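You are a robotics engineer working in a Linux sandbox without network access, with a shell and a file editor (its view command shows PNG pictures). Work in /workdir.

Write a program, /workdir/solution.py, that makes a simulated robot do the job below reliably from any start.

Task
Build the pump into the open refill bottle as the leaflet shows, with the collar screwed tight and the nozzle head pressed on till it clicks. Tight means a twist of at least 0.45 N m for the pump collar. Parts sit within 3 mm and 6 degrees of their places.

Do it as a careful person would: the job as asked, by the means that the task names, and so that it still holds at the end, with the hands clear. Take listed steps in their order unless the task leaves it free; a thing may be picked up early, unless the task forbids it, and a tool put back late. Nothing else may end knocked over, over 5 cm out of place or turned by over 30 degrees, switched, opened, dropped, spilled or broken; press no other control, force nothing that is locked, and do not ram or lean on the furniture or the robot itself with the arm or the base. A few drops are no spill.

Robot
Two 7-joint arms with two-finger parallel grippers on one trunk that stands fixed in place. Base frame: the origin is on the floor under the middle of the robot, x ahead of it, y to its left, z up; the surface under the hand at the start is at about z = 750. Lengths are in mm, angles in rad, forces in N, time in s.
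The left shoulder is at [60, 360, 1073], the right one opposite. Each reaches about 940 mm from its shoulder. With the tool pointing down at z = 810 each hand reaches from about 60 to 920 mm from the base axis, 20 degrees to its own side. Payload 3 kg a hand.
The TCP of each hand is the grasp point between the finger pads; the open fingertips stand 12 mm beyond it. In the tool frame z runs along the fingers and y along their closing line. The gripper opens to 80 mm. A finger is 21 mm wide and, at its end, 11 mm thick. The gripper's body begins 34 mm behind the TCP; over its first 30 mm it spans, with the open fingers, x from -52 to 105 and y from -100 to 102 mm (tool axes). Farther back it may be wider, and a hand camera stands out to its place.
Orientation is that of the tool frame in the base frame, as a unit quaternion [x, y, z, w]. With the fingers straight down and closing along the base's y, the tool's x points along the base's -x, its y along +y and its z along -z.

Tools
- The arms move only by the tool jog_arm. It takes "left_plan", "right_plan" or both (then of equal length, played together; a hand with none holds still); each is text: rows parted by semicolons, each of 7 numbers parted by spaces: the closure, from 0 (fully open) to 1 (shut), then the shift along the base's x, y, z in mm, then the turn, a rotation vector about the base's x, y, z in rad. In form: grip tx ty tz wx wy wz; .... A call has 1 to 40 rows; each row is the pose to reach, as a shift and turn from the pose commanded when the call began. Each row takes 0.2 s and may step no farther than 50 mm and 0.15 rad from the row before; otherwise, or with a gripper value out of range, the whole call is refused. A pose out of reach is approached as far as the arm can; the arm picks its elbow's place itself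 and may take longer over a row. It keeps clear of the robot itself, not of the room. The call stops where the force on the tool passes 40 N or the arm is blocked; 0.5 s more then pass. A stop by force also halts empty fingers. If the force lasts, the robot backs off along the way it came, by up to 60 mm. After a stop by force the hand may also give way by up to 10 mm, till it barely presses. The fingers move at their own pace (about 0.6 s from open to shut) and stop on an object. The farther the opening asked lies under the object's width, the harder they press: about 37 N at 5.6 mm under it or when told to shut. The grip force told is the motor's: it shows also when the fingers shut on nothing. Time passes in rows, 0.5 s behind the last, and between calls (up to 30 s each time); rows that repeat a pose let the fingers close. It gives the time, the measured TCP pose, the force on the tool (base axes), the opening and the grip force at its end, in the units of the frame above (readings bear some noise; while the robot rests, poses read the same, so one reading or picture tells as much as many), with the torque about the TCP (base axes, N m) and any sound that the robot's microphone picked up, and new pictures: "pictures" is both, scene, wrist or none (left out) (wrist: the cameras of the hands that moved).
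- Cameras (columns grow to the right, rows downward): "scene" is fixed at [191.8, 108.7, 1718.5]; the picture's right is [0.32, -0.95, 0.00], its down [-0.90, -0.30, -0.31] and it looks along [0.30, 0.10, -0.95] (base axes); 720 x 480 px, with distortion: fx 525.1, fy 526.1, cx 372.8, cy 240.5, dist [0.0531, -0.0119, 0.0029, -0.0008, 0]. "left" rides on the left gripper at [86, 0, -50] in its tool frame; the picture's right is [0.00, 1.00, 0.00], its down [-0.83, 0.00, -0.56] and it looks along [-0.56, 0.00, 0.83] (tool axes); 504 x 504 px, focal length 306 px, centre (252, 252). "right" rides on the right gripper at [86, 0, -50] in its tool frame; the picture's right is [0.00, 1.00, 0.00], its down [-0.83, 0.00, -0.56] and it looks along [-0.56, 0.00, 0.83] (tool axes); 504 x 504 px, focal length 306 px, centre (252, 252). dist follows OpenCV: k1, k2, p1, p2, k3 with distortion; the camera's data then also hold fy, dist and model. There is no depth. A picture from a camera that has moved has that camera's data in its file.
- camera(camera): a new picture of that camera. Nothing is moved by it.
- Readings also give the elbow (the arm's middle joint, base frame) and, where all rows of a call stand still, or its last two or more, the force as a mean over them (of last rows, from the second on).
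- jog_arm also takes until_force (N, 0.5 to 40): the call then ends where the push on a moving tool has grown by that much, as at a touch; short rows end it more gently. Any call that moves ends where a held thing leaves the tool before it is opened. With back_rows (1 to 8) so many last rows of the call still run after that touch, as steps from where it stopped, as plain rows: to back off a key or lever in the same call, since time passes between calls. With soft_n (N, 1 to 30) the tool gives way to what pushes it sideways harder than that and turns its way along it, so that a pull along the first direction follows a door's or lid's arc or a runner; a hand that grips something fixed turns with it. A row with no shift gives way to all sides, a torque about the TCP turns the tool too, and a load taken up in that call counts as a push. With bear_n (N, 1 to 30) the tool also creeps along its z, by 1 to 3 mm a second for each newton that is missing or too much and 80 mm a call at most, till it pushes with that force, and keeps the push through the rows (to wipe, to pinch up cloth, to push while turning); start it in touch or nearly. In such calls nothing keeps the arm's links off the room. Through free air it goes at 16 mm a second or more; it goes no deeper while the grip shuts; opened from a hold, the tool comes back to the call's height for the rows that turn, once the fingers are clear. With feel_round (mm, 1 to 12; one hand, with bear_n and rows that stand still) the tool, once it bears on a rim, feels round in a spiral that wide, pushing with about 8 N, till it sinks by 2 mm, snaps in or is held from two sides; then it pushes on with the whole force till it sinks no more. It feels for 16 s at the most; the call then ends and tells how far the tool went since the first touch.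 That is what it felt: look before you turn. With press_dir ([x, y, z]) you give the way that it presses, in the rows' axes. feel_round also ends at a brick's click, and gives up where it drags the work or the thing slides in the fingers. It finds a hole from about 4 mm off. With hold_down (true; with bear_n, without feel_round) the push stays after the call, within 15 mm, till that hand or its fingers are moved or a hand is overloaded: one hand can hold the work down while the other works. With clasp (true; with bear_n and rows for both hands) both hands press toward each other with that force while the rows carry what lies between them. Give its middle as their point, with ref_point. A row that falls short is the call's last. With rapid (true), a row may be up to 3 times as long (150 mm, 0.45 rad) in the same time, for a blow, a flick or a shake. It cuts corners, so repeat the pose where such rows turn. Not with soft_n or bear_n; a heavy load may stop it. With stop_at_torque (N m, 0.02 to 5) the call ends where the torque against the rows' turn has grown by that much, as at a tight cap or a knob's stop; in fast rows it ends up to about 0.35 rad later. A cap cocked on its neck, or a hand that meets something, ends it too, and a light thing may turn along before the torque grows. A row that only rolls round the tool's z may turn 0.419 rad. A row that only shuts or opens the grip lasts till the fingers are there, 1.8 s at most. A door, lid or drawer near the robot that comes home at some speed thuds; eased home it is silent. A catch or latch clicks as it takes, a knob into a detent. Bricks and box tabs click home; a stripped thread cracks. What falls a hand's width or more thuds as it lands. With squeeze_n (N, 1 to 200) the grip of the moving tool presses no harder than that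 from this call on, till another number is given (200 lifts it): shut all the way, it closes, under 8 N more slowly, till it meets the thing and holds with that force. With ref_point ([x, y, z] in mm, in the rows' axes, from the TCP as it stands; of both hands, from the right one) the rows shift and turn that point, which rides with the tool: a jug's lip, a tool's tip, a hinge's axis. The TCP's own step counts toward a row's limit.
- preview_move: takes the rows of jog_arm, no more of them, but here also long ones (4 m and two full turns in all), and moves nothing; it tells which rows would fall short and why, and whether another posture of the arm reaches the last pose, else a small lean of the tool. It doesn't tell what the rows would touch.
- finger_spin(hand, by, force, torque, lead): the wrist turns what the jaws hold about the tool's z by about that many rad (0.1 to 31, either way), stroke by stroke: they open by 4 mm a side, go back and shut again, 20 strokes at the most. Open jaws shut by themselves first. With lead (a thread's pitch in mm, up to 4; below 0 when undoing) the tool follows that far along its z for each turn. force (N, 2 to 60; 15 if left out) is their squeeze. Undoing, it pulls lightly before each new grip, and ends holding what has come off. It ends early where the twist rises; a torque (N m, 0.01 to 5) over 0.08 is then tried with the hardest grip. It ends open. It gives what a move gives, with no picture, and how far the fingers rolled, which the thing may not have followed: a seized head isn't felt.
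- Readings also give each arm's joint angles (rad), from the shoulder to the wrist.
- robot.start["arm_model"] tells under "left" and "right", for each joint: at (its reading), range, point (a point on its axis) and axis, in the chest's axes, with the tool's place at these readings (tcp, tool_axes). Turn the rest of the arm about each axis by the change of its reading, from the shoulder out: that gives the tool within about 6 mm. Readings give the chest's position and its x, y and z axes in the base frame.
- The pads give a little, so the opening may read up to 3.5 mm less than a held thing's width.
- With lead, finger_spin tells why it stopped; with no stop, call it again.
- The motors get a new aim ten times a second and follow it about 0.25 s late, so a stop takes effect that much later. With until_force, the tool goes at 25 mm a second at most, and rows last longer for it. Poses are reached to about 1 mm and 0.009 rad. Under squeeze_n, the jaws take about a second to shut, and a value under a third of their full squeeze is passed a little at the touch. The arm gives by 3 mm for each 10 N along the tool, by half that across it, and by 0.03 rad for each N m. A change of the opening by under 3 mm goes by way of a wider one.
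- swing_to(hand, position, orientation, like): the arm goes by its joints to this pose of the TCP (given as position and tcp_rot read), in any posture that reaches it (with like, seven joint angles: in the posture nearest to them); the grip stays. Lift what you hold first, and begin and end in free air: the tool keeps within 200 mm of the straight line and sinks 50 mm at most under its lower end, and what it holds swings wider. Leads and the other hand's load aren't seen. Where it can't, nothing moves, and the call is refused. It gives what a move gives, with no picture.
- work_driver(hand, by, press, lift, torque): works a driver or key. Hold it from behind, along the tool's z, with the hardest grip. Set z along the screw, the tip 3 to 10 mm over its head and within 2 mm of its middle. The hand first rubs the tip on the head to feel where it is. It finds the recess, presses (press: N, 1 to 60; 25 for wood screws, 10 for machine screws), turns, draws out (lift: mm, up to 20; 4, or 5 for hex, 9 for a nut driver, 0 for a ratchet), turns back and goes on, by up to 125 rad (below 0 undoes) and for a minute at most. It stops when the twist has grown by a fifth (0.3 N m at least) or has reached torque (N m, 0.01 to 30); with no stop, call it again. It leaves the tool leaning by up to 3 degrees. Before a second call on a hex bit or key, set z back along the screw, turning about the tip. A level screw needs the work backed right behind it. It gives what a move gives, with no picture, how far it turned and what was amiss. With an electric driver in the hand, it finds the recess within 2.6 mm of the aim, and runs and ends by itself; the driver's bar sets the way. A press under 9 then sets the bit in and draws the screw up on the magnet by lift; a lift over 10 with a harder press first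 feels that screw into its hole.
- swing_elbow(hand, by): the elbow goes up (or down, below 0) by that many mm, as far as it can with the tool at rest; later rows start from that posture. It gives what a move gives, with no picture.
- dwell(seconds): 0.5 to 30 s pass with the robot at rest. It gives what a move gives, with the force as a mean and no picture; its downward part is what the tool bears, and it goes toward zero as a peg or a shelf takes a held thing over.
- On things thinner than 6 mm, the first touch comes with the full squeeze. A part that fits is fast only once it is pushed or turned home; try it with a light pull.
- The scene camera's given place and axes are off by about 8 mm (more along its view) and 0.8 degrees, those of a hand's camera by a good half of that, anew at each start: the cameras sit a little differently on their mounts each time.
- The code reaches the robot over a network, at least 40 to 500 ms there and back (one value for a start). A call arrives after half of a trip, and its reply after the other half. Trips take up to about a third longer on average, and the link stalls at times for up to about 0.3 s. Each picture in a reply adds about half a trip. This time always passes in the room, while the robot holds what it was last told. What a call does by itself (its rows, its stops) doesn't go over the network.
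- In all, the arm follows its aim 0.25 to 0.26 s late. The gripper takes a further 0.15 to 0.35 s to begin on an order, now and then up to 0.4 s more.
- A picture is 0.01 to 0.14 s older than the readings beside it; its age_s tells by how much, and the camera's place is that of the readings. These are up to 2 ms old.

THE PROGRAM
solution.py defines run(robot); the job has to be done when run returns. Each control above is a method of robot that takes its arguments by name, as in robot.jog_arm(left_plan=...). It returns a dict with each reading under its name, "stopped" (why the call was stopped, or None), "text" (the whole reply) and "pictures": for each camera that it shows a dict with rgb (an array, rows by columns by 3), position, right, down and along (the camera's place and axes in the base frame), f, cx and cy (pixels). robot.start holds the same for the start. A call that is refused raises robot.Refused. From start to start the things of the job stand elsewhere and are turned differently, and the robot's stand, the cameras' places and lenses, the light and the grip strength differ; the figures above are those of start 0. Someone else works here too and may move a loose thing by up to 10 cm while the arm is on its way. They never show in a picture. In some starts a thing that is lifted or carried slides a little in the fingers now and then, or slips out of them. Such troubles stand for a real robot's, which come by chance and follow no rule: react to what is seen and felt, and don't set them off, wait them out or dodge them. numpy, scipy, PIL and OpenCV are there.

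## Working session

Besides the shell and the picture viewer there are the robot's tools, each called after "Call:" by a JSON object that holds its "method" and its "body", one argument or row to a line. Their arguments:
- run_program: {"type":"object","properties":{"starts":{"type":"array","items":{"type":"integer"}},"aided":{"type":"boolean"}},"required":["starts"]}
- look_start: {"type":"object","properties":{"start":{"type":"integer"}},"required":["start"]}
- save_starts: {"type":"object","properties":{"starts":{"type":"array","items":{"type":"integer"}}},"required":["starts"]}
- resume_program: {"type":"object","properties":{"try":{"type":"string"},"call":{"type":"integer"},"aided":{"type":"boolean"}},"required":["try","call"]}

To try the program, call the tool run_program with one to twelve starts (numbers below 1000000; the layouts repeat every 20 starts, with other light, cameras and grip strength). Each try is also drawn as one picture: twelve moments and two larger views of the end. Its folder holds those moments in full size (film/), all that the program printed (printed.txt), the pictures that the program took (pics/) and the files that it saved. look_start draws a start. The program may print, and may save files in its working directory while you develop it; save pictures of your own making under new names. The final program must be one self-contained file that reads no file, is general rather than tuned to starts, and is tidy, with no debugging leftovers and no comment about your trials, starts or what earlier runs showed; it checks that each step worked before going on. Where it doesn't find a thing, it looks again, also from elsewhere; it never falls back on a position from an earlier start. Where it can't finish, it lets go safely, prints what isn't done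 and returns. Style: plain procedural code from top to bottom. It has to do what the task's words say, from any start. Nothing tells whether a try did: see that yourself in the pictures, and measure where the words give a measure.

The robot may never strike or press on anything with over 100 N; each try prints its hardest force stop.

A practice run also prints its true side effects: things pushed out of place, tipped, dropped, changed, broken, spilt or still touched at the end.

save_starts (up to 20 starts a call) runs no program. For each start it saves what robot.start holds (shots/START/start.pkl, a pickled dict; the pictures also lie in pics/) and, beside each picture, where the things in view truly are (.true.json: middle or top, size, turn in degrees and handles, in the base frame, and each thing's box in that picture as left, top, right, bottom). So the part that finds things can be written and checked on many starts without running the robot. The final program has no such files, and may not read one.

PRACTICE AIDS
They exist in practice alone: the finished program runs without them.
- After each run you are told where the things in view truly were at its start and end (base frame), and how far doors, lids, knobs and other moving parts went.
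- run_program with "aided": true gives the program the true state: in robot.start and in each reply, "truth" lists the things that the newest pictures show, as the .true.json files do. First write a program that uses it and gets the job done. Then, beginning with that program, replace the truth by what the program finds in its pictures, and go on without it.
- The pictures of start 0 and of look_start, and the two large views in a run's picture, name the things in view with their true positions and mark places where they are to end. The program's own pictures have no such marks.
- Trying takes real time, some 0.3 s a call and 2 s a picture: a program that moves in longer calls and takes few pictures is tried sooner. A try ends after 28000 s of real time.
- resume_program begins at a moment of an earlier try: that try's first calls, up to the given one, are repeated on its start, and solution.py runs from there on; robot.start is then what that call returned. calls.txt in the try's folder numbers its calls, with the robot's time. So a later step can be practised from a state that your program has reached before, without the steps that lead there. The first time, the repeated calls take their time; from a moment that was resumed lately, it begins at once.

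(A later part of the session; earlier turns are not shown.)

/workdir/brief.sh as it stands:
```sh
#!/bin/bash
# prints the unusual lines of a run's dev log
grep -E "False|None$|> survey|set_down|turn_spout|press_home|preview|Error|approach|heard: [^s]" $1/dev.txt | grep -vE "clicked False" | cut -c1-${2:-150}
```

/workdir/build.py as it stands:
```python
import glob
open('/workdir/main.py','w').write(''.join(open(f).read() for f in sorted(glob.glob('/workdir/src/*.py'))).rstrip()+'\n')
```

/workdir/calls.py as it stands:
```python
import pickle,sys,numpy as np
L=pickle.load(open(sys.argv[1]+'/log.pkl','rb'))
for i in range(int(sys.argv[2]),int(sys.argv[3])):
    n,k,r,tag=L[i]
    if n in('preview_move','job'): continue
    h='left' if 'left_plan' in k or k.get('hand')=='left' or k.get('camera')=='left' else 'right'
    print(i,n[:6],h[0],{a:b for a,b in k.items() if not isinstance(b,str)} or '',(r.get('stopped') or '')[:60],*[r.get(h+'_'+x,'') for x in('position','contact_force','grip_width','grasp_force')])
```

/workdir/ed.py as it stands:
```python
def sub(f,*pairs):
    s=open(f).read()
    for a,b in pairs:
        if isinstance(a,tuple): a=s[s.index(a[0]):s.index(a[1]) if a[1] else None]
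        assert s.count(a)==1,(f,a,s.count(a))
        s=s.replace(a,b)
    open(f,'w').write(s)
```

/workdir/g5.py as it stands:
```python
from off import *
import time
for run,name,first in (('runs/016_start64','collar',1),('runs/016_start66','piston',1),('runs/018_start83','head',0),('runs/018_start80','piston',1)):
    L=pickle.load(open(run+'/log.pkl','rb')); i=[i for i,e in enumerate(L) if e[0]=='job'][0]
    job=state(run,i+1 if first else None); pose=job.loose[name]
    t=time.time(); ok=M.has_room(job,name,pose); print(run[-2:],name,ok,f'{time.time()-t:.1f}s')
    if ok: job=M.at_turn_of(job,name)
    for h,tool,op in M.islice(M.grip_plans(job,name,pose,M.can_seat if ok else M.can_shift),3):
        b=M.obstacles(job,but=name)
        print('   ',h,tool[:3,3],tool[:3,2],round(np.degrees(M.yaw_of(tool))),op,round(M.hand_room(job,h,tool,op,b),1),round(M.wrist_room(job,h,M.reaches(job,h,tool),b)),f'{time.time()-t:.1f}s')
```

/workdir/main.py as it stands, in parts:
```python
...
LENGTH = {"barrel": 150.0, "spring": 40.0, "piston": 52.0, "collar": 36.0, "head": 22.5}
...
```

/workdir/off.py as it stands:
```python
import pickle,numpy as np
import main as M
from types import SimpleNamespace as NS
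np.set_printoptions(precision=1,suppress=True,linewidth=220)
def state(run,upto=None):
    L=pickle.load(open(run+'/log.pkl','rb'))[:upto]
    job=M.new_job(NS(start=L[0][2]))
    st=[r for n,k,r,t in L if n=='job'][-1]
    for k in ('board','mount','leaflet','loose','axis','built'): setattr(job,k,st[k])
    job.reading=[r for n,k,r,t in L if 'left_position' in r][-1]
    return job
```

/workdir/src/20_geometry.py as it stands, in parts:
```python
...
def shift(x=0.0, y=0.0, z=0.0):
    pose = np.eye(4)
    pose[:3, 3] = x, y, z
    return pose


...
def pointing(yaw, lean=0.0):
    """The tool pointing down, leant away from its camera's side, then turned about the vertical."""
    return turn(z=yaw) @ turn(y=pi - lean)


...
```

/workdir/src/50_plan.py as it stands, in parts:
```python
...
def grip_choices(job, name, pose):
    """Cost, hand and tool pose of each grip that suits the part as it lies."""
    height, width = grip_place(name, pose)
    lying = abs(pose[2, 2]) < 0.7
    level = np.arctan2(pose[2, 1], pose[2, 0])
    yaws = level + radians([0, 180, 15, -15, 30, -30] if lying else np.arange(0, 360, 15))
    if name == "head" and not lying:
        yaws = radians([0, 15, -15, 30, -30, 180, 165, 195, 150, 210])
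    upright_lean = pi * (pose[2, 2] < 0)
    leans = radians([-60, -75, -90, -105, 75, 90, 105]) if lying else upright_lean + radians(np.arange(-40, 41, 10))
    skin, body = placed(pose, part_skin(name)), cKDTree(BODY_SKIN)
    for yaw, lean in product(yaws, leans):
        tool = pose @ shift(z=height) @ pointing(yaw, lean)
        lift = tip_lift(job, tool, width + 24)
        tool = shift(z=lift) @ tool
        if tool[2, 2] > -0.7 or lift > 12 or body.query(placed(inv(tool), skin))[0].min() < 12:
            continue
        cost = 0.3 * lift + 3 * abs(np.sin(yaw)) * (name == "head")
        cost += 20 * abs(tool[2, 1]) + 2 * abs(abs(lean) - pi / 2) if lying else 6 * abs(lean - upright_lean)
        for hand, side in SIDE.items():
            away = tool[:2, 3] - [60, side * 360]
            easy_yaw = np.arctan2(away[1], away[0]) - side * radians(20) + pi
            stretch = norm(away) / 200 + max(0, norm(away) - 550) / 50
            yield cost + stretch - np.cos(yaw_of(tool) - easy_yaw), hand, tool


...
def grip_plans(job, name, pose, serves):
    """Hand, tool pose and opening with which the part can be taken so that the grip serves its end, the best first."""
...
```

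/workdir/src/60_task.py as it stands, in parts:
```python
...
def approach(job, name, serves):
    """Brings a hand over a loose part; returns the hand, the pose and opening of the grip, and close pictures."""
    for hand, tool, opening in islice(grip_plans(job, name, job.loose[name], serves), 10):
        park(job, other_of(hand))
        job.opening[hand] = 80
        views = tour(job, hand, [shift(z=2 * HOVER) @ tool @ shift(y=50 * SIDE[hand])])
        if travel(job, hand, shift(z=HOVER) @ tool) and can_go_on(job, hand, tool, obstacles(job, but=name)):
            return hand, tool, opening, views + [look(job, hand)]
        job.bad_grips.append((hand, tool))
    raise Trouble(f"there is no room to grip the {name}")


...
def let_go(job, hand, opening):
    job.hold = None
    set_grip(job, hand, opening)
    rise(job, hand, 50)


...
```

Call:
{"method": "run_program", "body": {
  "starts": [104,100,83,87,88,89],
  "aided": true
}}

```text
start 104: the program ran to its end; ended at 693 s after 319 calls; force stops 0; side effects: none; picture: runs/019_start104/film.png
truly, at the start (base frame, mm): pump barrel middle [640.0, 204.0, 782.0], turned -90.0 degrees; pump spring middle [580.0, 259.0, 776.0], turned 145.0 degrees; pump piston middle [586.0, 115.0, 782.0], turned -35.0 degrees; pump collar middle [741.0, 67.0, 774.0], turned 143.0 degrees; nozzle head middle [511.0, 158.0, 767.0], turned 127.0 degrees; refill bottle middle [643.0, 79.0, 826.0], turned -90.0 degrees; lens box middle [558.0, 585.0, 759.0], turned -86.0 degrees; wipes box middle [663.0, 580.0, 758.0], turned -95.0 degrees; pump board middle [633.0, 79.0, 766.0], turned -90.0 degrees; washed cap middle [561.0, -385.0, 767.0], turned -90.0 degrees; bottle brush middle [628.0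, -445.0, 812.0], turned -90.0 degrees
truly, at the end (base frame, mm): pump piston middle [643.0, 79.0, 926.0], turned -84.0 degrees; pump collar middle [643.0, 79.0, 900.0], turned -134.0 degrees; nozzle head middle [642.0, 65.0, 952.0], turned -91.0 degrees; bottle brush middle [628.0, -445.0, 812.0], turned -90.0 degrees; washed cap middle [561.0, -385.0, 767.0], turned -90.0 degrees; washed cap middle [561.0, -445.0, 767.0], turned -90.0 degrees; washed cap middle [561.0, -505.0, 767.0], turned -90.0 degrees; short peg middle [668.0, -400.0, 780.0], turned -90.0 degrees; lens box middle [558.0, 585.0, 759.0], turned -86.0 degrees; short peg middle [668.0, -490.0, 780.0], turned -90.0 degrees
truly, parts that move: brown mailer right inner wall turns from 90 (shut) to 0 (open) degrees: -0 at the start, -0 to -0 on the way, -0 at the end
5 {'survey': 2, 'take': 7, 'check_': 5, 'lower_': 5, 'screw_': 1, 'press_': 0, 'set_do': 1, 'turn_s': 1} real 1298 cpu 247

start 100: the program ran to its end; ended at 602 s after 278 calls; force stops 0; side effects: none; picture: runs/019_start100/film.png
truly, at the start (base frame, mm): pump barrel middle [490.0, 254.0, 782.0], turned -90.0 degrees; pump spring middle [502.0, 324.0, 776.0], turned -167.0 degrees; pump piston middle [425.0, 205.0, 782.0], turned -93.0 degrees; pump collar middle [448.0, -39.0, 774.0], turned -170.0 degrees; nozzle head middle [374.0, 156.0, 767.0], turned 67.0 degrees; lens box middle [408.0, 635.0, 759.0], turned -86.0 degrees; wipes box middle [513.0, 630.0, 758.0], turned -95.0 degrees; refill bottle middle [493.0, 129.0, 826.0], turned -90.0 degrees; pump board middle [483.0, 129.0, 766.0], turned -90.0 degrees; brown mailer right inner wall middle [446.0, 754.0, 751.0], turned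 to -0.0 degrees (shut 90.0, open 0.0); brown mailer right wall top middle [446.0, 785.0, 751.0], turned to -0.0 degrees (shut 90.0, open 0.0)
truly, at the end (base frame, mm): pump piston middle [493.0, 128.0, 926.0], turned -112.0 degrees; pump collar middle [493.0, 129.0, 900.0], turned -17.0 degrees; nozzle head middle [493.0, 114.0, 952.0], turned -91.0 degrees; bottle brush middle [478.0, -395.0, 812.0], turned -90.0 degrees; washed cap middle [411.0, -395.0, 767.0], turned -90.0 degrees; washed cap middle [411.0, -455.0, 767.0], turned -90.0 degrees; washed cap middle [411.0, -335.0, 767.0], turned -90.0 degrees; short peg middle [518.0, -440.0, 780.0], turned -90.0 degrees; short peg middle [518.0, -350.0, 780.0], turned -90.0 degrees; long peg middle [593.0, -395.0, 795.0], turned -90.0 degrees; peg board middle [503.0, -395.0, 764.0], turned -90.0 degrees; long peg middle [593.0, -455.0, 795.0], turned -90.0 degrees; long peg middle [593.0, -335.0, 795.0], turned -90.0 degrees; refill bottle middle [493.0, 129.0, 826.0], turned -92.0 degrees; lens box middle [408.0, 635.0, 759.0], turned -86.0 degrees
truly, parts that move: brown mailer right inner wall turns from 90 (shut) to 0 (open) degrees: -0 at the start, -0 to -0 on the way, -0 at the end; brown mailer right wall top turns from 90 (shut) to 0 (open) degrees: -0 at the start, -0 to -0 on the way, -0 at the end
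5 {'survey': 2, 'take': 6, 'check_': 5, 'lower_': 5, 'screw_': 1, 'press_': 0, 'set_do': 0, 'turn_s': 0} real 826 cpu 186

start 83: the program ran to its end; ended at 526 s after 228 calls; force stops 0; side effects: none; picture: runs/019_start83/film.png
truly, at the start (base frame, mm): pump barrel middle [640.0, 254.0, 782.0], turned -90.0 degrees; pump spring middle [583.0, -93.0, 770.0], turned 15.0 degrees; pump piston middle [514.0, -119.0, 776.0], turned -167.0 degrees; pump collar middle [453.0, 11.0, 768.0], turned 37.0 degrees; nozzle head middle [788.0, -12.0, 761.0], turned -12.0 degrees; refill bottle middle [643.0, 129.0, 826.0], turned -90.0 degrees; bottle brush middle [628.0, -395.0, 812.0], turned -90.0 degrees; long peg middle [743.0, -335.0, 795.0], turned -90.0 degrees; short peg middle [668.0, -350.0, 780.0], turned -90.0 degrees; washed cap middle [561.0, -335.0, 767.0], turned -90.0 degrees; pump board middle [633.0, 129.0, 766.0], turned -90.0 degrees; long peg middle [743.0, -395.0, 795.0], turned -90.0 degrees; washed cap middle [561.0, -395.0, 767.0], turned -90.0 degrees; peg board middle [653.0, -395.0, 764.0], turned -90.0 degrees; short peg middle [668.0, -440.0, 780.0], turned -90.0 degrees; long peg middle [743.0, -455.0, 795.0], turned -90.0 degrees
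truly, at the end (base frame, mm): pump piston middle [643.0, 129.0, 926.0], turned 164.0 degrees; pump collar middle [642.0, 129.0, 900.0], turned -123.0 degrees; nozzle head middle [642.0, 116.0, 952.0], turned -92.0 degrees; bottle brush middle [628.0, -395.0, 812.0], turned -90.0 degrees; washed cap middle [561.0, -395.0, 767.0], turned -90.0 degrees; washed cap middle [561.0, -455.0, 767.0], turned -90.0 degrees; washed cap middle [561.0, -335.0, 767.0], turned -90.0 degrees; short peg middle [668.0, -440.0, 780.0], turned -90.0 degrees; short peg middle [668.0, -350.0, 780.0], turned -90.0 degrees
5 {'survey': 1, 'take': 5, 'check_': 5, 'lower_': 5, 'screw_': 1, 'press_': 0, 'set_do': 0, 'turn_s': 0} real 998 cpu 177

start 87: the program ran to its end; ended at 569 s after 250 calls; force stops 0; side effects: none; picture: runs/019_start87/film.png
truly, at the start (base frame, mm): pump barrel middle [490.0, 204.0, 782.0], turned -90.0 degrees; pump spring middle [393.0, 101.0, 776.0], turned -176.0 degrees; pump piston middle [510.0, 251.0, 782.0], turned -60.0 degrees; pump collar middle [419.0, 344.0, 768.0], turned -116.0 degrees; nozzle head middle [456.0, -92.0, 767.0], turned 85.0 degrees; refill bottle middle [493.0, 79.0, 826.0], turned -90.0 degrees; wipes box middle [513.0, 580.0, 758.0], turned -95.0 degrees; lens box middle [408.0, 585.0, 759.0], turned -86.0 degrees; pump board middle [483.0, 79.0, 766.0], turned -90.0 degrees; brown mailer right inner wall middle [446.0, 704.0, 751.0], turned to -0.0 degrees (shut 90.0, open 0.0)
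truly, at the end (base frame, mm): pump piston middle [493.0, 80.0, 926.0], turned -126.0 degrees; pump collar middle [493.0, 80.0, 900.0], turned -53.0 degrees; nozzle head middle [493.0, 65.0, 951.0], turned -92.0 degrees; bottle brush middle [478.0, -445.0, 812.0], turned -90.0 degrees; washed cap middle [411.0, -385.0, 767.0], turned -90.0 degrees; washed cap middle [411.0, -445.0, 767.0], turned -90.0 degrees; short peg middle [518.0, -400.0, 780.0], turned -90.0 degrees; washed cap middle [411.0, -505.0, 767.0], turned -90.0 degrees; short peg middle [518.0, -490.0, 780.0], turned -90.0 degrees; long peg middle [593.0, -385.0, 795.0], turned -90.0 degrees; long peg middle [593.0, -445.0, 795.0], turned -90.0 degrees; peg board middle [503.0, -445.0, 764.0], turned -90.0 degrees; long peg middle [593.0, -505.0, 795.0], turned -90.0 degrees; lens box middle [408.0, 585.0, 759.0], turned -86.0 degrees; wipes box middle [513.0, 580.0, 758.0], turned -95.0 degrees
truly, parts that move: brown mailer right inner wall turns from 90 (shut) to 0 (open) degrees: -0 at the start, -0 to -0 on the way, -0 at the end
5 {'survey': 1, 'take': 5, 'check_': 5, 'lower_': 5, 'screw_': 1, 'press_': 0, 'set_do': 0, 'turn_s': 0} real 778 cpu 109

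start 88: the program ran to its end; ended at 496 s after 233 calls; force stops 0; side effects: none; picture: runs/019_start88/film.png
truly, at the start (base frame, mm): pump barrel middle [590.0, 154.0, 782.0], turned -90.0 degrees; pump spring middle [604.0, -150.0, 776.0], turned -36.0 degrees; pump piston middle [467.0, -38.0, 782.0], turned 8.0 degrees; pump collar middle [626.0, -228.0, 768.0], turned 51.0 degrees; nozzle head middle [725.0, -77.0, 761.0], turned -113.0 degrees; refill bottle middle [593.0, 29.0, 826.0], turned -90.0 degrees; pump board middle [583.0, 29.0, 766.0], turned -90.0 degrees; bottle brush middle [578.0, -495.0, 812.0], turned -90.0 degrees; washed cap middle [511.0, -435.0, 767.0], turned -90.0 degrees; short peg middle [618.0, -450.0, 780.0], turned -90.0 degrees; pump leaflet middle [910.0, 163.0, 883.0], turned -98.0 degrees; long peg middle [693.0, -435.0, 795.0], turned -90.0 degrees; washed cap middle [511.0, -495.0, 767.0], turned -90.0 degrees
truly, at the end (base frame, mm): pump piston middle [593.0, 30.0, 926.0], turned -12.0 degrees; pump collar middle [593.0, 29.0, 900.0], turned -141.0 degrees; nozzle head middle [593.0, 15.0, 951.0], turned -91.0 degrees; bottle brush middle [578.0, -495.0, 812.0], turned -90.0 degrees; washed cap middle [511.0, -435.0, 767.0], turned -90.0 degrees; washed cap middle [511.0, -495.0, 767.0], turned -90.0 degrees; washed cap middle [511.0, -555.0, 767.0], turned -90.0 degrees; short peg middle [618.0, -450.0, 780.0], turned -90.0 degrees; short peg middle [618.0, -540.0, 780.0], turned -90.0 degrees; peg board middle [603.0, -495.0, 764.0], turned -90.0 degrees
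5 {'survey': 1, 'take': 5, 'check_': 5, 'lower_': 5, 'screw_': 1, 'press_': 0, 'set_do': 0, 'turn_s': 0} real 648 cpu 127

start 89: the program ran to its end; ended at 1067 s after 495 calls; force stops 0; side effects: none; picture: runs/019_start89/film.png
truly, at the start (base frame, mm): pump barrel middle [490.0, 104.0, 782.0], turned -90.0 degrees; pump spring middle [409.0, 203.0, 770.0], turned 89.0 degrees; pump piston middle [543.0, -259.0, 776.0], turned 109.0 degrees; pump collar middle [351.0, -215.0, 771.0], turned 17.0 degrees; nozzle head middle [458.0, -120.0, 767.0], turned 51.0 degrees; long peg middle [593.0, -485.0, 795.0], turned -90.0 degrees; refill bottle middle [493.0, -21.0, 826.0], turned -90.0 degrees; pump leaflet middle [782.0, 47.0, 883.0], turned -85.0 degrees; short peg middle [518.0, -500.0, 780.0], turned -90.0 degrees; pump board middle [483.0, -21.0, 766.0], turned -90.0 degrees; washed cap middle [411.0, -485.0, 767.0], turned -90.0 degrees; peg board middle [503.0, -545.0, 764.0], turned -90.0 degrees; washed cap middle [411.0, -545.0, 767.0], turned -90.0 degrees
truly, at the end (base frame, mm): pump barrel middle [493.0, -24.0, 839.0], turned 76.0 degrees; pump piston middle [493.0, -24.0, 926.0], turned 107.0 degrees; pump collar middle [330.0, -282.0, 768.0], turned 18.0 degrees; nozzle head middle [458.0, -120.0, 767.0], turned 51.0 degrees; bottle brush middle [478.0, -545.0, 812.0], turned -90.0 degrees; washed cap middle [411.0, -485.0, 767.0], turned -90.0 degrees; lens box middle [408.0, 485.0, 759.0], turned -86.0 degrees; short peg middle [518.0, -500.0, 780.0], turned -90.0 degrees; washed cap middle [411.0, -545.0, 767.0], turned -90.0 degrees; wipes box middle [513.0, 480.0, 758.0], turned -95.0 degrees;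 long peg middle [593.0, -485.0, 795.0], turned -90.0 degrees; long peg middle [593.0, -545.0, 795.0], turned -90.0 degrees; peg board middle [503.0, -545.0, 764.0], turned -90.0 degrees; short peg middle [518.0, -590.0, 780.0], turned -90.0 degrees; brown mailer right inner wall middle [446.0, 604.0, 751.0], turned to -0.0 degrees (shut 90.0, open 0.0); long peg middle [593.0, -605.0, 795.0], turned -90.0 degrees
truly, parts that move: brown mailer right inner wall turns from 90 (shut) to 0 (open) degrees: -0 at the start, -0 to -0 on the way, -0 at the end; brown mailer right wall top turns from 90 (shut) to 0 (open) degrees: -0 at the start, -0 to -0 on the way, -0 at the end
Not done: collar, head; the collar does not get into the bottle
3 {'survey': 8, 'take': 11, 'check_': 3, 'lower_': 3, 'screw_': 0, 'press_': 0, 'set_do': 0, 'turn_s': 0} real 1241 cpu 386
```

```bash
cd /workdir; for s in 104 100; do echo == $s; ./brief.sh runs/019_start$s 120 | grep -v "approach"; done;  grep -E "head" runs/019_start104/dev.txt | tail -9 | cut -c1-140; echo == 89; sed -n '/> take collar/,$p' runs/019_start89/dev.txt | grep -vE "calibrate|leaflet|find_part head|survey" | head -24| cut -c1-150
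```

```text
== 104
> survey barrel #6 6s
> set_down collar #58 107s
set_down collar: True 
take collar: False 
> survey collar #191 353s
> turn_spout  #324 667s
turn_spout : None 
== 100
> survey barrel #6 7s
take collar: False 
> survey collar #164 314s
  find_opening head: None axis [642.7  79.1]
check_hold head: True 
> lower_in head #308 640s
lower_in head: True foot [645.1  79.7 941.4] clicked True
> seen_in_bottle head #317 654s
seen_in_bottle head: [643.   78.9 941.1] t1.5 y-94    TRUE [642.0, 64.0, 952.0] t2 y-94.0 z940.0 bottle [([643.0, 79.0, 826.0], -92.0), ([62
> seen_in_bottle head #331 680s
seen_in_bottle head: [642.8  79.  940.7] t0.6 y-91    TRUE [642.0, 65.0, 952.0] t1 y-91.0 z940.0 bottle [([643.0, 79.0, 826.0], -92.0), ([62
finish head: True axis [642.7  78.8]
== 89
> take collar #152 299s
  approach collar: right, [ 349.1 -217.1  785.3] t156.7 y-138, 52.70, [2] 
take collar: False 
  find_part collar: [ 352.1 -214.3  754.9] t5.3 y-0    TRUE [351.0, -215.0, 771.0] t10 y19.0 z749.0
> take collar #205 394s
  approach collar: right, [ 349.9 -216.4  787.7] t155.3 y-136, 52.70, [2] 
take collar: False 
  find_part collar: [ 337.3 -276.3  749.2] t0.0 y-0    TRUE [338.0, -275.0, 768.0] t0 y33.0 z750.0
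> take collar #249 487s
  approach collar: right, [ 337.3 -276.3  782.2] t150.0 y-140, 52.70, [2] 
take collar: False 
  find_part collar: [ 335.6 -278.2  749.2] t0.0 y-0    TRUE [337.0, -277.0, 768.0] t0 y27.0 z750.0
> take collar #299 592s
  approach collar: right, [ 335.6 -278.2  782.2] t150.0 y-147, 52.70, [2] 
take collar: False 
  find_part collar: [ 334.  -280.5  749.1] t0.0 y-0    TRUE [336.0, -279.0, 768.0] t0 y19.0 z750.0
> take collar #352 699s
  approach collar: right, [ 334.  -280.5  782.1] t150.0 y-151, 52.70, [2] 
take collar: False 
  find_part collar: [ 332.9 -282.2  749.1] t0.0 y-0    TRUE [334.0, -281.0, 768.0] t0 y14.0 z750.0
> take collar #405 806s
  approach collar: right, [ 332.9 -282.2  782.1] t150.0 y-142, 52.70, [2] 
take collar: False 
  find_part collar: [ 330.3 -283.6  749.3] t0.0 y-0    TRUE [332.0, -282.0, 768.0] t0 y22.0 z750.0
```

```bash
cd /workdir; python calls.py runs/019_start89 158 168 | cut -c1-170; python calls.py runs/019_start89 256 266| cut -c1-170; grep -A3 "> take collar" runs/019_start104/dev.txt | sed -n 5,14p | cut -c1-130;  grep "find_part collar" runs/019_start104/dev.txt runs/019_start100/dev.txt | cut -c1-150; python calls.py runs/019_start100 156 165 | cut -c1-170
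```

```text
158 jog_ar r   [350.0, -219.8, 833.7] [-0.1, 0.1, -0.3] 55.1 0.1
159 jog_ar r {'until_force': 6}  [350.3, -218.3, 784.4] [0.4, 0.1, 0.1] 52.8 0.1
160 jog_ar r   [350.8, -219.1, 784.5] [-0.1, 0.5, -0.6] 52.8 0.1
161 jog_ar r   [350.8, -219.1, 784.5] [0.0, -0.3, 0.1] 52.8 0.0
162 jog_ar r   [349.9, -219.6, 784.3] [0.9, -0.3, -0.5] 52.8 0.1
163 jog_ar r   [350.8, -219.2, 784.4] [-0.2, -0.6, 0.2] 52.8 0.2
164 jog_ar r {'squeeze_n': 35}  [350.8, -218.7, 785.3] [-1.0, -0.3, 2.9] 36.2 31.9
165 jog_ar r   [350.5, -218.9, 784.6] [-0.8, 0.6, 0.0] 52.5 0.1
166 jog_ar r   [349.8, -218.9, 834.6] [0.4, -0.8, 0.1] 52.5 0.0
256 jog_ar r {'until_force': 6}  [339.0, -275.9, 783.6] [-0.3, -0.3, 0.2] 52.6 0.0
257 jog_ar r   [338.6, -275.3, 782.5] [0.3, -0.5, 0.1] 52.6 0.1
258 jog_ar r {'squeeze_n': 35}  [339.3, -274.7, 782.6] [0.2, -0.5, -0.8] 39.4 32.4
259 jog_ar r   [339.4, -274.7, 782.7] [0.2, 0.4, -0.2] 52.4 0.1
260 jog_ar r   [337.8, -275.2, 832.2] [0.6, -0.4, -0.2] 52.4 0.1
263 jog_ar r   [400.1, -399.8, 1130.5] [0.3, -0.4, 0.6] 52.4 0.0
265 jog_ar l   [435.7, 88.1, 1110.2] [0.0, -0.5, -0.3] 79.9 0.1
--
> take collar #182 343s
  approach collar: right, [642.4 -70.7 789. ] t180.0 y-126, 52.70, [2] 
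take collar: False 
> survey collar #191 353s
--
> take collar #228 403s
  approach collar: right, [649.7 -74.5 788.9] t180.0 y-127, 52.70, [2] 
take collar: True right w27.9 f27.4
> carry collar #239 438s
runs/019_start104/dev.txt:  find_part collar: [740.8  67.4 755.8] t0.0 y0    TRUE [741.0, 67.0, 774.0] t0 y143.0 z756.0
runs/019_start104/dev.txt:  find_part collar: [649.7 -74.5 755.9] t0.0 y0    TRUE [650.0, -74.0, 774.0] t0 y-175.0 z756.0
runs/019_start100/dev.txt:  find_part collar: [448.4 -39.3 755.4] t0.0 y0    TRUE [448.0, -39.0, 774.0] t0 y-170.0 z756.0
runs/019_start100/dev.txt:  find_part collar: [499.7 -37.6 755.4] t0.0 y0    TRUE [499.0, -37.0, 774.0] t0 y-170.0 z756.0
158 jog_ar l   [484.4, -6.9, 909.2] [-0.7, -0.2, 0.4] 79.4 0.0
159 camera l      
161 jog_ar l   [447.3, -39.6, 847.5] [-0.4, -0.3, 0.1] 79.4 0.0
162 camera l      
```

```bash
cd /workdir; python - <<'E'
from ed import sub
sub('src/50_plan.py',
 ('''        tool = pose @ shift(z=height) @ pointing(yaw, lean)
''','''        overhang = max(0, 12 * abs(np.cos(lean)) + 10.5 * abs(np.sin(lean)) - 12)
        tool = pose @ shift(z=height + overhang * np.sign(height - LENGTH[name] / 2)) @ pointing(yaw, lean)
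'''))
sub('src/60_task.py',
 ('''    """Brings a hand over a loose part; returns the hand, the pose and opening of the grip, and close pictures."""
''','''    """Brings a hand over a loose part; returns the hand, the pose and opening of the grip, and close pictures."""
    if not any(grip_plans(job, name, job.loose[name], serves)):
        job.bad_grips = []
'''),
 ('''    else:
        job.bad_grips.append((hand, tool))
    let_go(job, hand, opening)''','''    job.bad_grips.append((hand, tool))
    let_go(job, hand, opening)'''))
E
python build.py; OMP_NUM_THREADS=1 python g5.py | grep -A1 -E "^(64|66)"
```

```text
64 collar False 7.1s
    left [740.8  66.5 790.5] [ 0.2 -0.  -1. ] -3 52.7 5.2 31 24.9s
--
66 piston False 1.3s
    right [661.1 -35.  765.1] [-0.1  0.  -1. ] 180 33.6 3.6 43 2.5s
```

Call:
{"method": "run_program", "body": {
  "starts": [109,90,91,92,93,94],
  "aided": true
}}

```text
start 109: the program ran to its end; ended at 677 s after 268 calls; force stops 0; side effects: none; picture: runs/020_start109/film.png
truly, at the start (base frame, mm): pump barrel middle [490.0, 104.0, 782.0], turned -90.0 degrees; pump spring middle [409.0, 203.0, 770.0], turned 89.0 degrees; pump piston middle [543.0, -259.0, 776.0], turned 109.0 degrees; pump collar middle [351.0, -215.0, 771.0], turned 17.0 degrees; nozzle head middle [458.0, -120.0, 767.0], turned 51.0 degrees; refill bottle middle [493.0, -21.0, 826.0], turned -90.0 degrees; long peg middle [593.0, -485.0, 795.0], turned -90.0 degrees; bottle brush middle [478.0, -545.0, 812.0], turned -90.0 degrees; short peg middle [518.0, -500.0, 780.0], turned -90.0 degrees; long peg middle [593.0, -545.0, 795.0], turned -90.0 degrees; pump board middle [483.0, -21.0, 766.0], turned -90.0 degrees; pump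 leaflet middle [782.0, 47.0, 883.0], turned -85.0 degrees; long peg middle [593.0, -605.0, 795.0], turned -90.0 degrees; peg board middle [503.0, -545.0, 764.0], turned -90.0 degrees; short peg middle [518.0, -590.0, 780.0], turned -90.0 degrees
truly, at the end (base frame, mm): pump barrel middle [493.0, -22.0, 839.0], turned 72.0 degrees; pump piston middle [493.0, -22.0, 926.0], turned 105.0 degrees; pump collar middle [493.0, -21.0, 900.0], turned 100.0 degrees; nozzle head middle [493.0, -36.0, 951.0], turned -91.0 degrees; bottle brush middle [478.0, -545.0, 812.0], turned -90.0 degrees; washed cap middle [411.0, -485.0, 767.0], turned -90.0 degrees; lens box middle [408.0, 485.0, 759.0], turned -86.0 degrees; short peg middle [518.0, -500.0, 780.0], turned -90.0 degrees; washed cap middle [411.0, -545.0, 767.0], turned -90.0 degrees; wipes box middle [513.0, 480.0, 758.0], turned -95.0 degrees; long peg middle [593.0, -485.0, 795.0], turned -90.0 degrees; washed cap middle [411.0, -605.0, 767.0], turned -90.0 degrees; long peg middle [593.0, -545.0, 795.0], turned -90.0 degrees; peg board middle [503.0, -545.0, 764.0], turned -90.0 degrees; short peg middle [518.0, -590.0, 780.0], turned -90.0 degrees; brown mailer right inner wall middle [446.0, 604.0, 751.0], turned to -0.0 degrees (shut 90.0, open 0.0)
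truly, parts that move: brown mailer right inner wall turns from 90 (shut) to 0 (open) degrees: -0 at the start, -0 to -0 on the way, -0 at the end; brown mailer right wall top turns from 90 (shut) to 0 (open) degrees: -0 at the start, -0 to -0 on the way, -0 at the end
5 {'survey': 2, 'take': 6, 'check_': 5, 'lower_': 5, 'screw_': 1, 'press_': 0, 'set_do': 0, 'turn_s': 0} real 1026 cpu 224

start 90: the program ran to its end; ended at 576 s after 300 calls; force stops 0; side effects: none; picture: runs/020_start90/film.png
truly, at the start (base frame, mm): pump barrel middle [490.0, 154.0, 782.0], turned -90.0 degrees; pump spring middle [375.0, -73.0, 776.0], turned -115.0 degrees; pump piston middle [600.0, -231.0, 776.0], turned 2.0 degrees; pump collar middle [463.0, -125.0, 774.0], turned 150.0 degrees; nozzle head middle [628.0, -111.0, 761.0], turned 131.0 degrees; bottle brush middle [478.0, -495.0, 812.0], turned -90.0 degrees; washed cap middle [411.0, -435.0, 767.0], turned -90.0 degrees; long peg middle [593.0, -435.0, 795.0], turned -90.0 degrees; short peg middle [518.0, -450.0, 780.0], turned -90.0 degrees; refill bottle middle [493.0, 29.0, 826.0], turned -90.0 degrees; washed cap middle [411.0, -495.0, 767.0], turned -90.0 degrees; long peg middle [593.0, -495.0, 795.0], turned -90.0 degrees; peg board middle [503.0, -495.0, 764.0], turned -90.0 degrees; short peg middle [518.0, -540.0, 780.0], turned -90.0 degrees; pump board middle [483.0, 29.0, 766.0], turned -90.0 degrees; washed cap middle [411.0, -555.0, 767.0], turned -90.0 degrees
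truly, at the end (base frame, mm): pump piston middle [492.0, 28.0, 926.0], turned -62.0 degrees; pump collar middle [492.0, 28.0, 900.0], turned -42.0 degrees; nozzle head middle [492.0, 14.0, 951.0], turned -91.0 degrees; bottle brush middle [478.0, -495.0, 812.0], turned -90.0 degrees; washed cap middle [411.0, -435.0, 767.0], turned -90.0 degrees; washed cap middle [411.0, -495.0, 767.0], turned -90.0 degrees; short peg middle [518.0, -450.0, 780.0], turned -90.0 degrees; long peg middle [593.0, -435.0, 795.0], turned -90.0 degrees; washed cap middle [411.0, -555.0, 767.0], turned -90.0 degrees; lens box middle [408.0, 535.0, 759.0], turned -86.0 degrees; short peg middle [518.0, -540.0, 780.0], turned -90.0 degrees; long peg middle [593.0, -495.0, 795.0], turned -90.0 degrees; peg board middle [503.0, -495.0, 764.0], turned -90.0 degrees; wipes box middle [513.0, 530.0, 758.0], turned -95.0 degrees; long peg middle [593.0, -555.0, 795.0], turned -90.0 degrees
5 {'survey': 2, 'take': 6, 'check_': 5, 'lower_': 5, 'screw_': 1, 'press_': 0, 'set_do': 0, 'turn_s': 0} real 818 cpu 125

start 91: the program ran to its end; ended at 581 s after 241 calls; force stops 0; side effects: none; picture: runs/020_start91/film.png
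truly, at the start (base frame, mm): pump barrel middle [640.0, 254.0, 782.0], turned -90.0 degrees; pump spring middle [584.0, 321.0, 776.0], turned -45.0 degrees; pump piston middle [701.0, -127.0, 776.0], turned 140.0 degrees; pump collar middle [719.0, 115.0, 774.0], turned -96.0 degrees; nozzle head middle [637.0, 4.0, 767.0], turned 148.0 degrees; bottle brush middle [628.0, -395.0, 812.0], turned -90.0 degrees; long peg middle [743.0, -335.0, 795.0], turned -90.0 degrees; short peg middle [668.0, -350.0, 780.0], turned -90.0 degrees; refill bottle middle [643.0, 129.0, 826.0], turned -90.0 degrees; washed cap middle [561.0, -335.0, 767.0], turned -90.0 degrees; long peg middle [743.0, -395.0, 795.0], turned -90.0 degrees; washed cap middle [561.0, -395.0, 767.0], turned -90.0 degrees; peg board middle [653.0, -395.0, 764.0], turned -90.0 degrees
truly, at the end (base frame, mm): pump piston middle [643.0, 129.0, 926.0], turned -38.0 degrees; pump collar middle [643.0, 129.0, 900.0], turned 110.0 degrees; nozzle head middle [643.0, 115.0, 952.0], turned -91.0 degrees; bottle brush middle [628.0, -395.0, 812.0], turned -90.0 degrees; washed cap middle [561.0, -395.0, 767.0], turned -90.0 degrees; washed cap middle [561.0, -455.0, 767.0], turned -90.0 degrees; washed cap middle [561.0, -335.0, 767.0], turned -90.0 degrees; short peg middle [668.0, -440.0, 780.0], turned -90.0 degrees; short peg middle [668.0, -350.0, 780.0], turned -90.0 degrees
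truly, parts that move: brown mailer right inner wall turns from 90 (shut) to 0 (open) degrees: -0 at the start, -0 to -0 on the way, -0 at the end
5 {'survey': 1, 'take': 5, 'check_': 5, 'lower_': 5, 'screw_': 1, 'press_': 0, 'set_do': 0, 'turn_s': 0} real 1193 cpu 166

start 92: the program ran to its end; ended at 618 s after 291 calls; force stops 0; side effects: none; picture: runs/020_start92/film.png
truly, at the start (base frame, mm): pump barrel middle [490.0, 204.0, 782.0], turned -90.0 degrees; pump spring middle [547.0, 121.0, 776.0], turned -122.0 degrees; pump piston middle [448.0, -174.0, 776.0], turned 52.0 degrees; pump collar middle [606.0, 27.0, 774.0], turned 153.0 degrees; nozzle head middle [499.0, -111.0, 767.0], turned 179.0 degrees; long peg middle [593.0, -385.0, 795.0], turned -90.0 degrees; long peg middle [593.0, -445.0, 795.0], turned -90.0 degrees; short peg middle [518.0, -400.0, 780.0], turned -90.0 degrees; bottle brush middle [478.0, -445.0, 812.0], turned -90.0 degrees; long peg middle [593.0, -505.0, 795.0], turned -90.0 degrees; peg board middle [503.0, -445.0, 764.0], turned -90.0 degrees; refill bottle middle [493.0, 79.0, 826.0], turned -90.0 degrees; washed cap middle [411.0, -385.0, 767.0], turned -90.0 degrees; short peg middle [518.0, -490.0, 780.0], turned -90.0 degrees; pump leaflet middle [793.0, 182.0, 883.0], turned -103.0 degrees; washed cap middle [411.0, -445.0, 767.0], turned -90.0 degrees
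truly, at the end (base frame, mm): pump piston middle [492.0, 80.0, 926.0], turned 49.0 degrees; pump collar middle [492.0, 80.0, 900.0], turned -71.0 degrees; nozzle head middle [491.0, 65.0, 951.0], turned -91.0 degrees; bottle brush middle [478.0, -445.0, 812.0], turned -90.0 degrees; washed cap middle [411.0, -385.0, 767.0], turned -90.0 degrees; washed cap middle [411.0, -445.0, 767.0], turned -90.0 degrees; short peg middle [518.0, -400.0, 780.0], turned -90.0 degrees; washed cap middle [411.0, -505.0, 767.0], turned -90.0 degrees; short peg middle [518.0, -490.0, 780.0], turned -90.0 degrees; long peg middle [593.0, -385.0, 795.0], turned -90.0 degrees; long peg middle [593.0, -445.0, 795.0], turned -90.0 degrees; peg board middle [503.0, -445.0, 764.0], turned -90.0 degrees; long peg middle [593.0, -505.0, 795.0], turned -90.0 degrees; lens box middle [408.0, 585.0, 759.0], turned -86.0 degrees; wipes box middle [513.0, 580.0, 758.0], turned -95.0 degrees
5 {'survey': 2, 'take': 6, 'check_': 5, 'lower_': 5, 'screw_': 1, 'press_': 0, 'set_do': 0, 'turn_s': 0} real 1356 cpu 178

start 93: the program ran to its end; ended at 539 s after 241 calls; force stops 0; side effects: none; picture: runs/020_start93/film.png
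truly, at the start (base frame, mm): pump barrel middle [540.0, 154.0, 782.0], turned -90.0 degrees; pump spring middle [498.0, -80.0, 776.0], turned 126.0 degrees; pump piston middle [607.0, 6.0, 782.0], turned 34.0 degrees; pump collar middle [626.0, -77.0, 774.0], turned -171.0 degrees; nozzle head middle [432.0, -132.0, 767.0], turned -122.0 degrees; long peg middle [643.0, -435.0, 795.0], turned -90.0 degrees; bottle brush middle [528.0, -495.0, 812.0], turned -90.0 degrees; short peg middle [568.0, -450.0, 780.0], turned -90.0 degrees; washed cap middle [461.0, -435.0, 767.0], turned -90.0 degrees; long peg middle [643.0, -495.0, 795.0], turned -90.0 degrees; refill bottle middle [543.0, 29.0, 826.0], turned -90.0 degrees; peg board middle [553.0, -495.0, 764.0], turned -90.0 degrees; washed cap middle [461.0, -495.0, 767.0], turned -90.0 degrees; short peg middle [568.0, -540.0, 780.0], turned -90.0 degrees; long peg middle [643.0, -555.0, 795.0], turned -90.0 degrees; pump board middle [533.0, 29.0, 766.0], turned -90.0 degrees
truly, at the end (base frame, mm): pump piston middle [543.0, 29.0, 926.0], turned 168.0 degrees; pump collar middle [543.0, 29.0, 900.0], turned -78.0 degrees; nozzle head middle [543.0, 15.0, 951.0], turned -91.0 degrees; bottle brush middle [528.0, -495.0, 812.0], turned -90.0 degrees; washed cap middle [461.0, -435.0, 767.0], turned -90.0 degrees; washed cap middle [461.0, -495.0, 767.0], turned -90.0 degrees; short peg middle [568.0, -450.0, 780.0], turned -90.0 degrees; washed cap middle [461.0, -555.0, 767.0], turned -90.0 degrees; lens box middle [458.0, 535.0, 759.0], turned -86.0 degrees; short peg middle [568.0, -540.0, 780.0], turned -90.0 degrees; peg board middle [553.0, -495.0, 764.0], turned -90.0 degrees; long peg middle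 [643.0, -435.0, 795.0], turned -90.0 degrees; wipes box middle [563.0, 530.0, 758.0], turned -95.0 degrees; long peg middle [643.0, -495.0, 795.0], turned -90.0 degrees; long peg middle [643.0, -555.0, 795.0], turned -90.0 degrees
5 {'survey': 1, 'take': 5, 'check_': 5, 'lower_': 5, 'screw_': 1, 'press_': 0, 'set_do': 0, 'turn_s': 0} real 1146 cpu 138

start 94: the program ran to its end; ended at 636 s after 299 calls; force stops 0; side effects: none; picture: runs/020_start94/film.png
truly, at the start (base frame, mm): pump barrel middle [490.0, 154.0, 782.0], turned -90.0 degrees; pump spring middle [549.0, -33.0, 776.0], turned -8.0 degrees; pump piston middle [462.0, -201.0, 776.0], turned 165.0 degrees; pump collar middle [597.0, 30.0, 774.0], turned -175.0 degrees; nozzle head middle [604.0, -102.0, 767.0], turned -42.0 degrees; long peg middle [593.0, -435.0, 795.0], turned -90.0 degrees; bottle brush middle [478.0, -495.0, 812.0], turned -90.0 degrees; short peg middle [518.0, -450.0, 780.0], turned -90.0 degrees; refill bottle middle [493.0, 29.0, 826.0], turned -90.0 degrees; long peg middle [593.0, -495.0, 795.0], turned -90.0 degrees; washed cap middle [411.0, -435.0, 767.0], turned -90.0 degrees; peg board middle [503.0, -495.0, 764.0], turned -90.0 degrees; washed cap middle [411.0, -495.0, 767.0], turned -90.0 degrees; short peg middle [518.0, -540.0, 780.0], turned -90.0 degrees; long peg middle [593.0, -555.0, 795.0], turned -90.0 degrees; pump leaflet middle [830.0, 63.0, 883.0], turned -89.0 degrees
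truly, at the end (base frame, mm): pump piston middle [494.0, 29.0, 926.0], turned 141.0 degrees; pump collar middle [493.0, 29.0, 900.0], turned 128.0 degrees; nozzle head middle [493.0, 15.0, 951.0], turned -92.0 degrees; bottle brush middle [478.0, -495.0, 812.0], turned -90.0 degrees; washed cap middle [411.0, -435.0, 767.0], turned -90.0 degrees; washed cap middle [411.0, -495.0, 767.0], turned -90.0 degrees; short peg middle [518.0, -450.0, 780.0], turned -90.0 degrees; washed cap middle [411.0, -555.0, 767.0], turned -90.0 degrees; long peg middle [593.0, -435.0, 795.0], turned -90.0 degrees; lens box middle [408.0, 535.0, 759.0], turned -86.0 degrees; short peg middle [518.0, -540.0, 780.0], turned -90.0 degrees; peg board middle [503.0, -495.0, 764.0], turned -90.0 degrees; long peg middle [593.0, -495.0, 795.0], turned -90.0 degrees; wipes box middle [513.0, 530.0, 758.0], turned -95.0 degrees; long peg middle [593.0, -555.0, 795.0], turned -90.0 degrees
5 {'survey': 2, 'take': 6, 'check_': 5, 'lower_': 5, 'screw_': 1, 'press_': 0, 'set_do': 0, 'turn_s': 0} real 931 cpu 158
```

```bash
cd /workdir; wc -l main.py src/*; ls runs | tail -12; for s in 109 90 92 94; do echo == $s; ./brief.sh runs/020_start$s 220; done
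```

```text
  1418 main.py
    78 src/10_head.py
   265 src/20_geometry.py
    93 src/30_motion.py
   198 src/40_vision.py
   147 src/45_parts.py
    88 src/47_search.py
   156 src/50_plan.py
   393 src/60_task.py
  2836 total
019_start100
019_start104
019_start83
019_start87
019_start88
019_start89
020_start109
020_start90
020_start91
020_start92
020_start93
020_start94
== 109
> survey barrel #6 5s
  approach barrel: left, [415.6 104.1 781.8] t179.8 y-180, 46.00, [2] 
  approach spring: left, [408.7 203.1 787.8] t180.0 y46, 38.50, [2] 
  approach piston: right, [ 543.  -259.3  792.5] t180.0 y-142, 33.60, [2] 
  approach collar: right, [ 349.3 -217.1  791.4] t157.3 y-130, 52.70, [2] 
take collar: False 
> survey collar #165 354s
  approach collar: right, [ 344.2 -280.9  786.8] t150.0 y-151, 52.70, [2] 
  approach head: right, [ 449.3 -131.   781.9] t150.0 y21, 53.50, [2] 
== 90
> survey barrel #6 5s
  approach barrel: left, [416.  153.8 782.2] t179.9 y-180, 46.00, [2] 
  approach spring: right, [375.2 -73.4 793.7] t180.0 y-162, 38.50, [2] 
  approach piston: right, [ 601.  -231.4  792.6] t180.0 y-145, 33.60, [2] 
      # 136 jog_arm heard: thud / stopped in row 10 (right hand): the held thing left the tool; the commanded pose is now th
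carry piston: False 
finish piston: False axis [493.2  27.2]
finish piston: False axis [493.2  27.2]
> survey piston #155 257s
  approach piston: right, [534.8 -76.8 801.3] t160.0 y-75, 33.60, [2] 
  approach collar: right, [ 463.2 -125.8  789.4] t180.0 y-141, 52.70, [2] 
  approach head: right, [ 637.1 -122.2  772.6] t180.0 y131, 53.50, [2] 
== 92
> survey barrel #6 6s
  approach barrel: left, [415.6 204.3 782.4] t180.0 y-180, 46.00, [2] 
  approach spring: left, [546.8 121.2 797.3] t150.0 y4, 38.50, [2] 
  approach piston: right, [ 447.5 -174.6  792.3] t180.0 y-129, 33.60, [2] 
  approach collar: left, [606.1  27.  790.8] t170.0 y-162, 52.70, [2] 
  approach head: right, [ 512.8 -111.1  778.3] t180.0 y179, 53.50, [2] 
take head: False 
> survey head #237 506s
  approach head: right, [ 513.2 -111.   778.5] t180.0 y-158, 53.50, [2] 
== 94
> survey barrel #6 5s
  approach barrel: left, [415.8 154.3 782. ] t179.6 y-180, 46.00, [2] 
  approach spring: right, [549.3 -32.8 797.5] t150.0 y-21, 38.50, [2] 
  approach piston: right, [ 461.6 -201.5  792.4] t180.0 y-133, 33.60, [2] 
  approach collar: left, [597.3  30.3 790.3] t170.0 y13, 52.70, [2] 
  approach head: right, [593.5 -93.  778. ] t180.0 y-42, 53.50, [1] 
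take head: False 
> survey head #242 504s
  approach head: right, [533.  -81.9 780.9] t160.0 y-89, 53.50, [2] 
```

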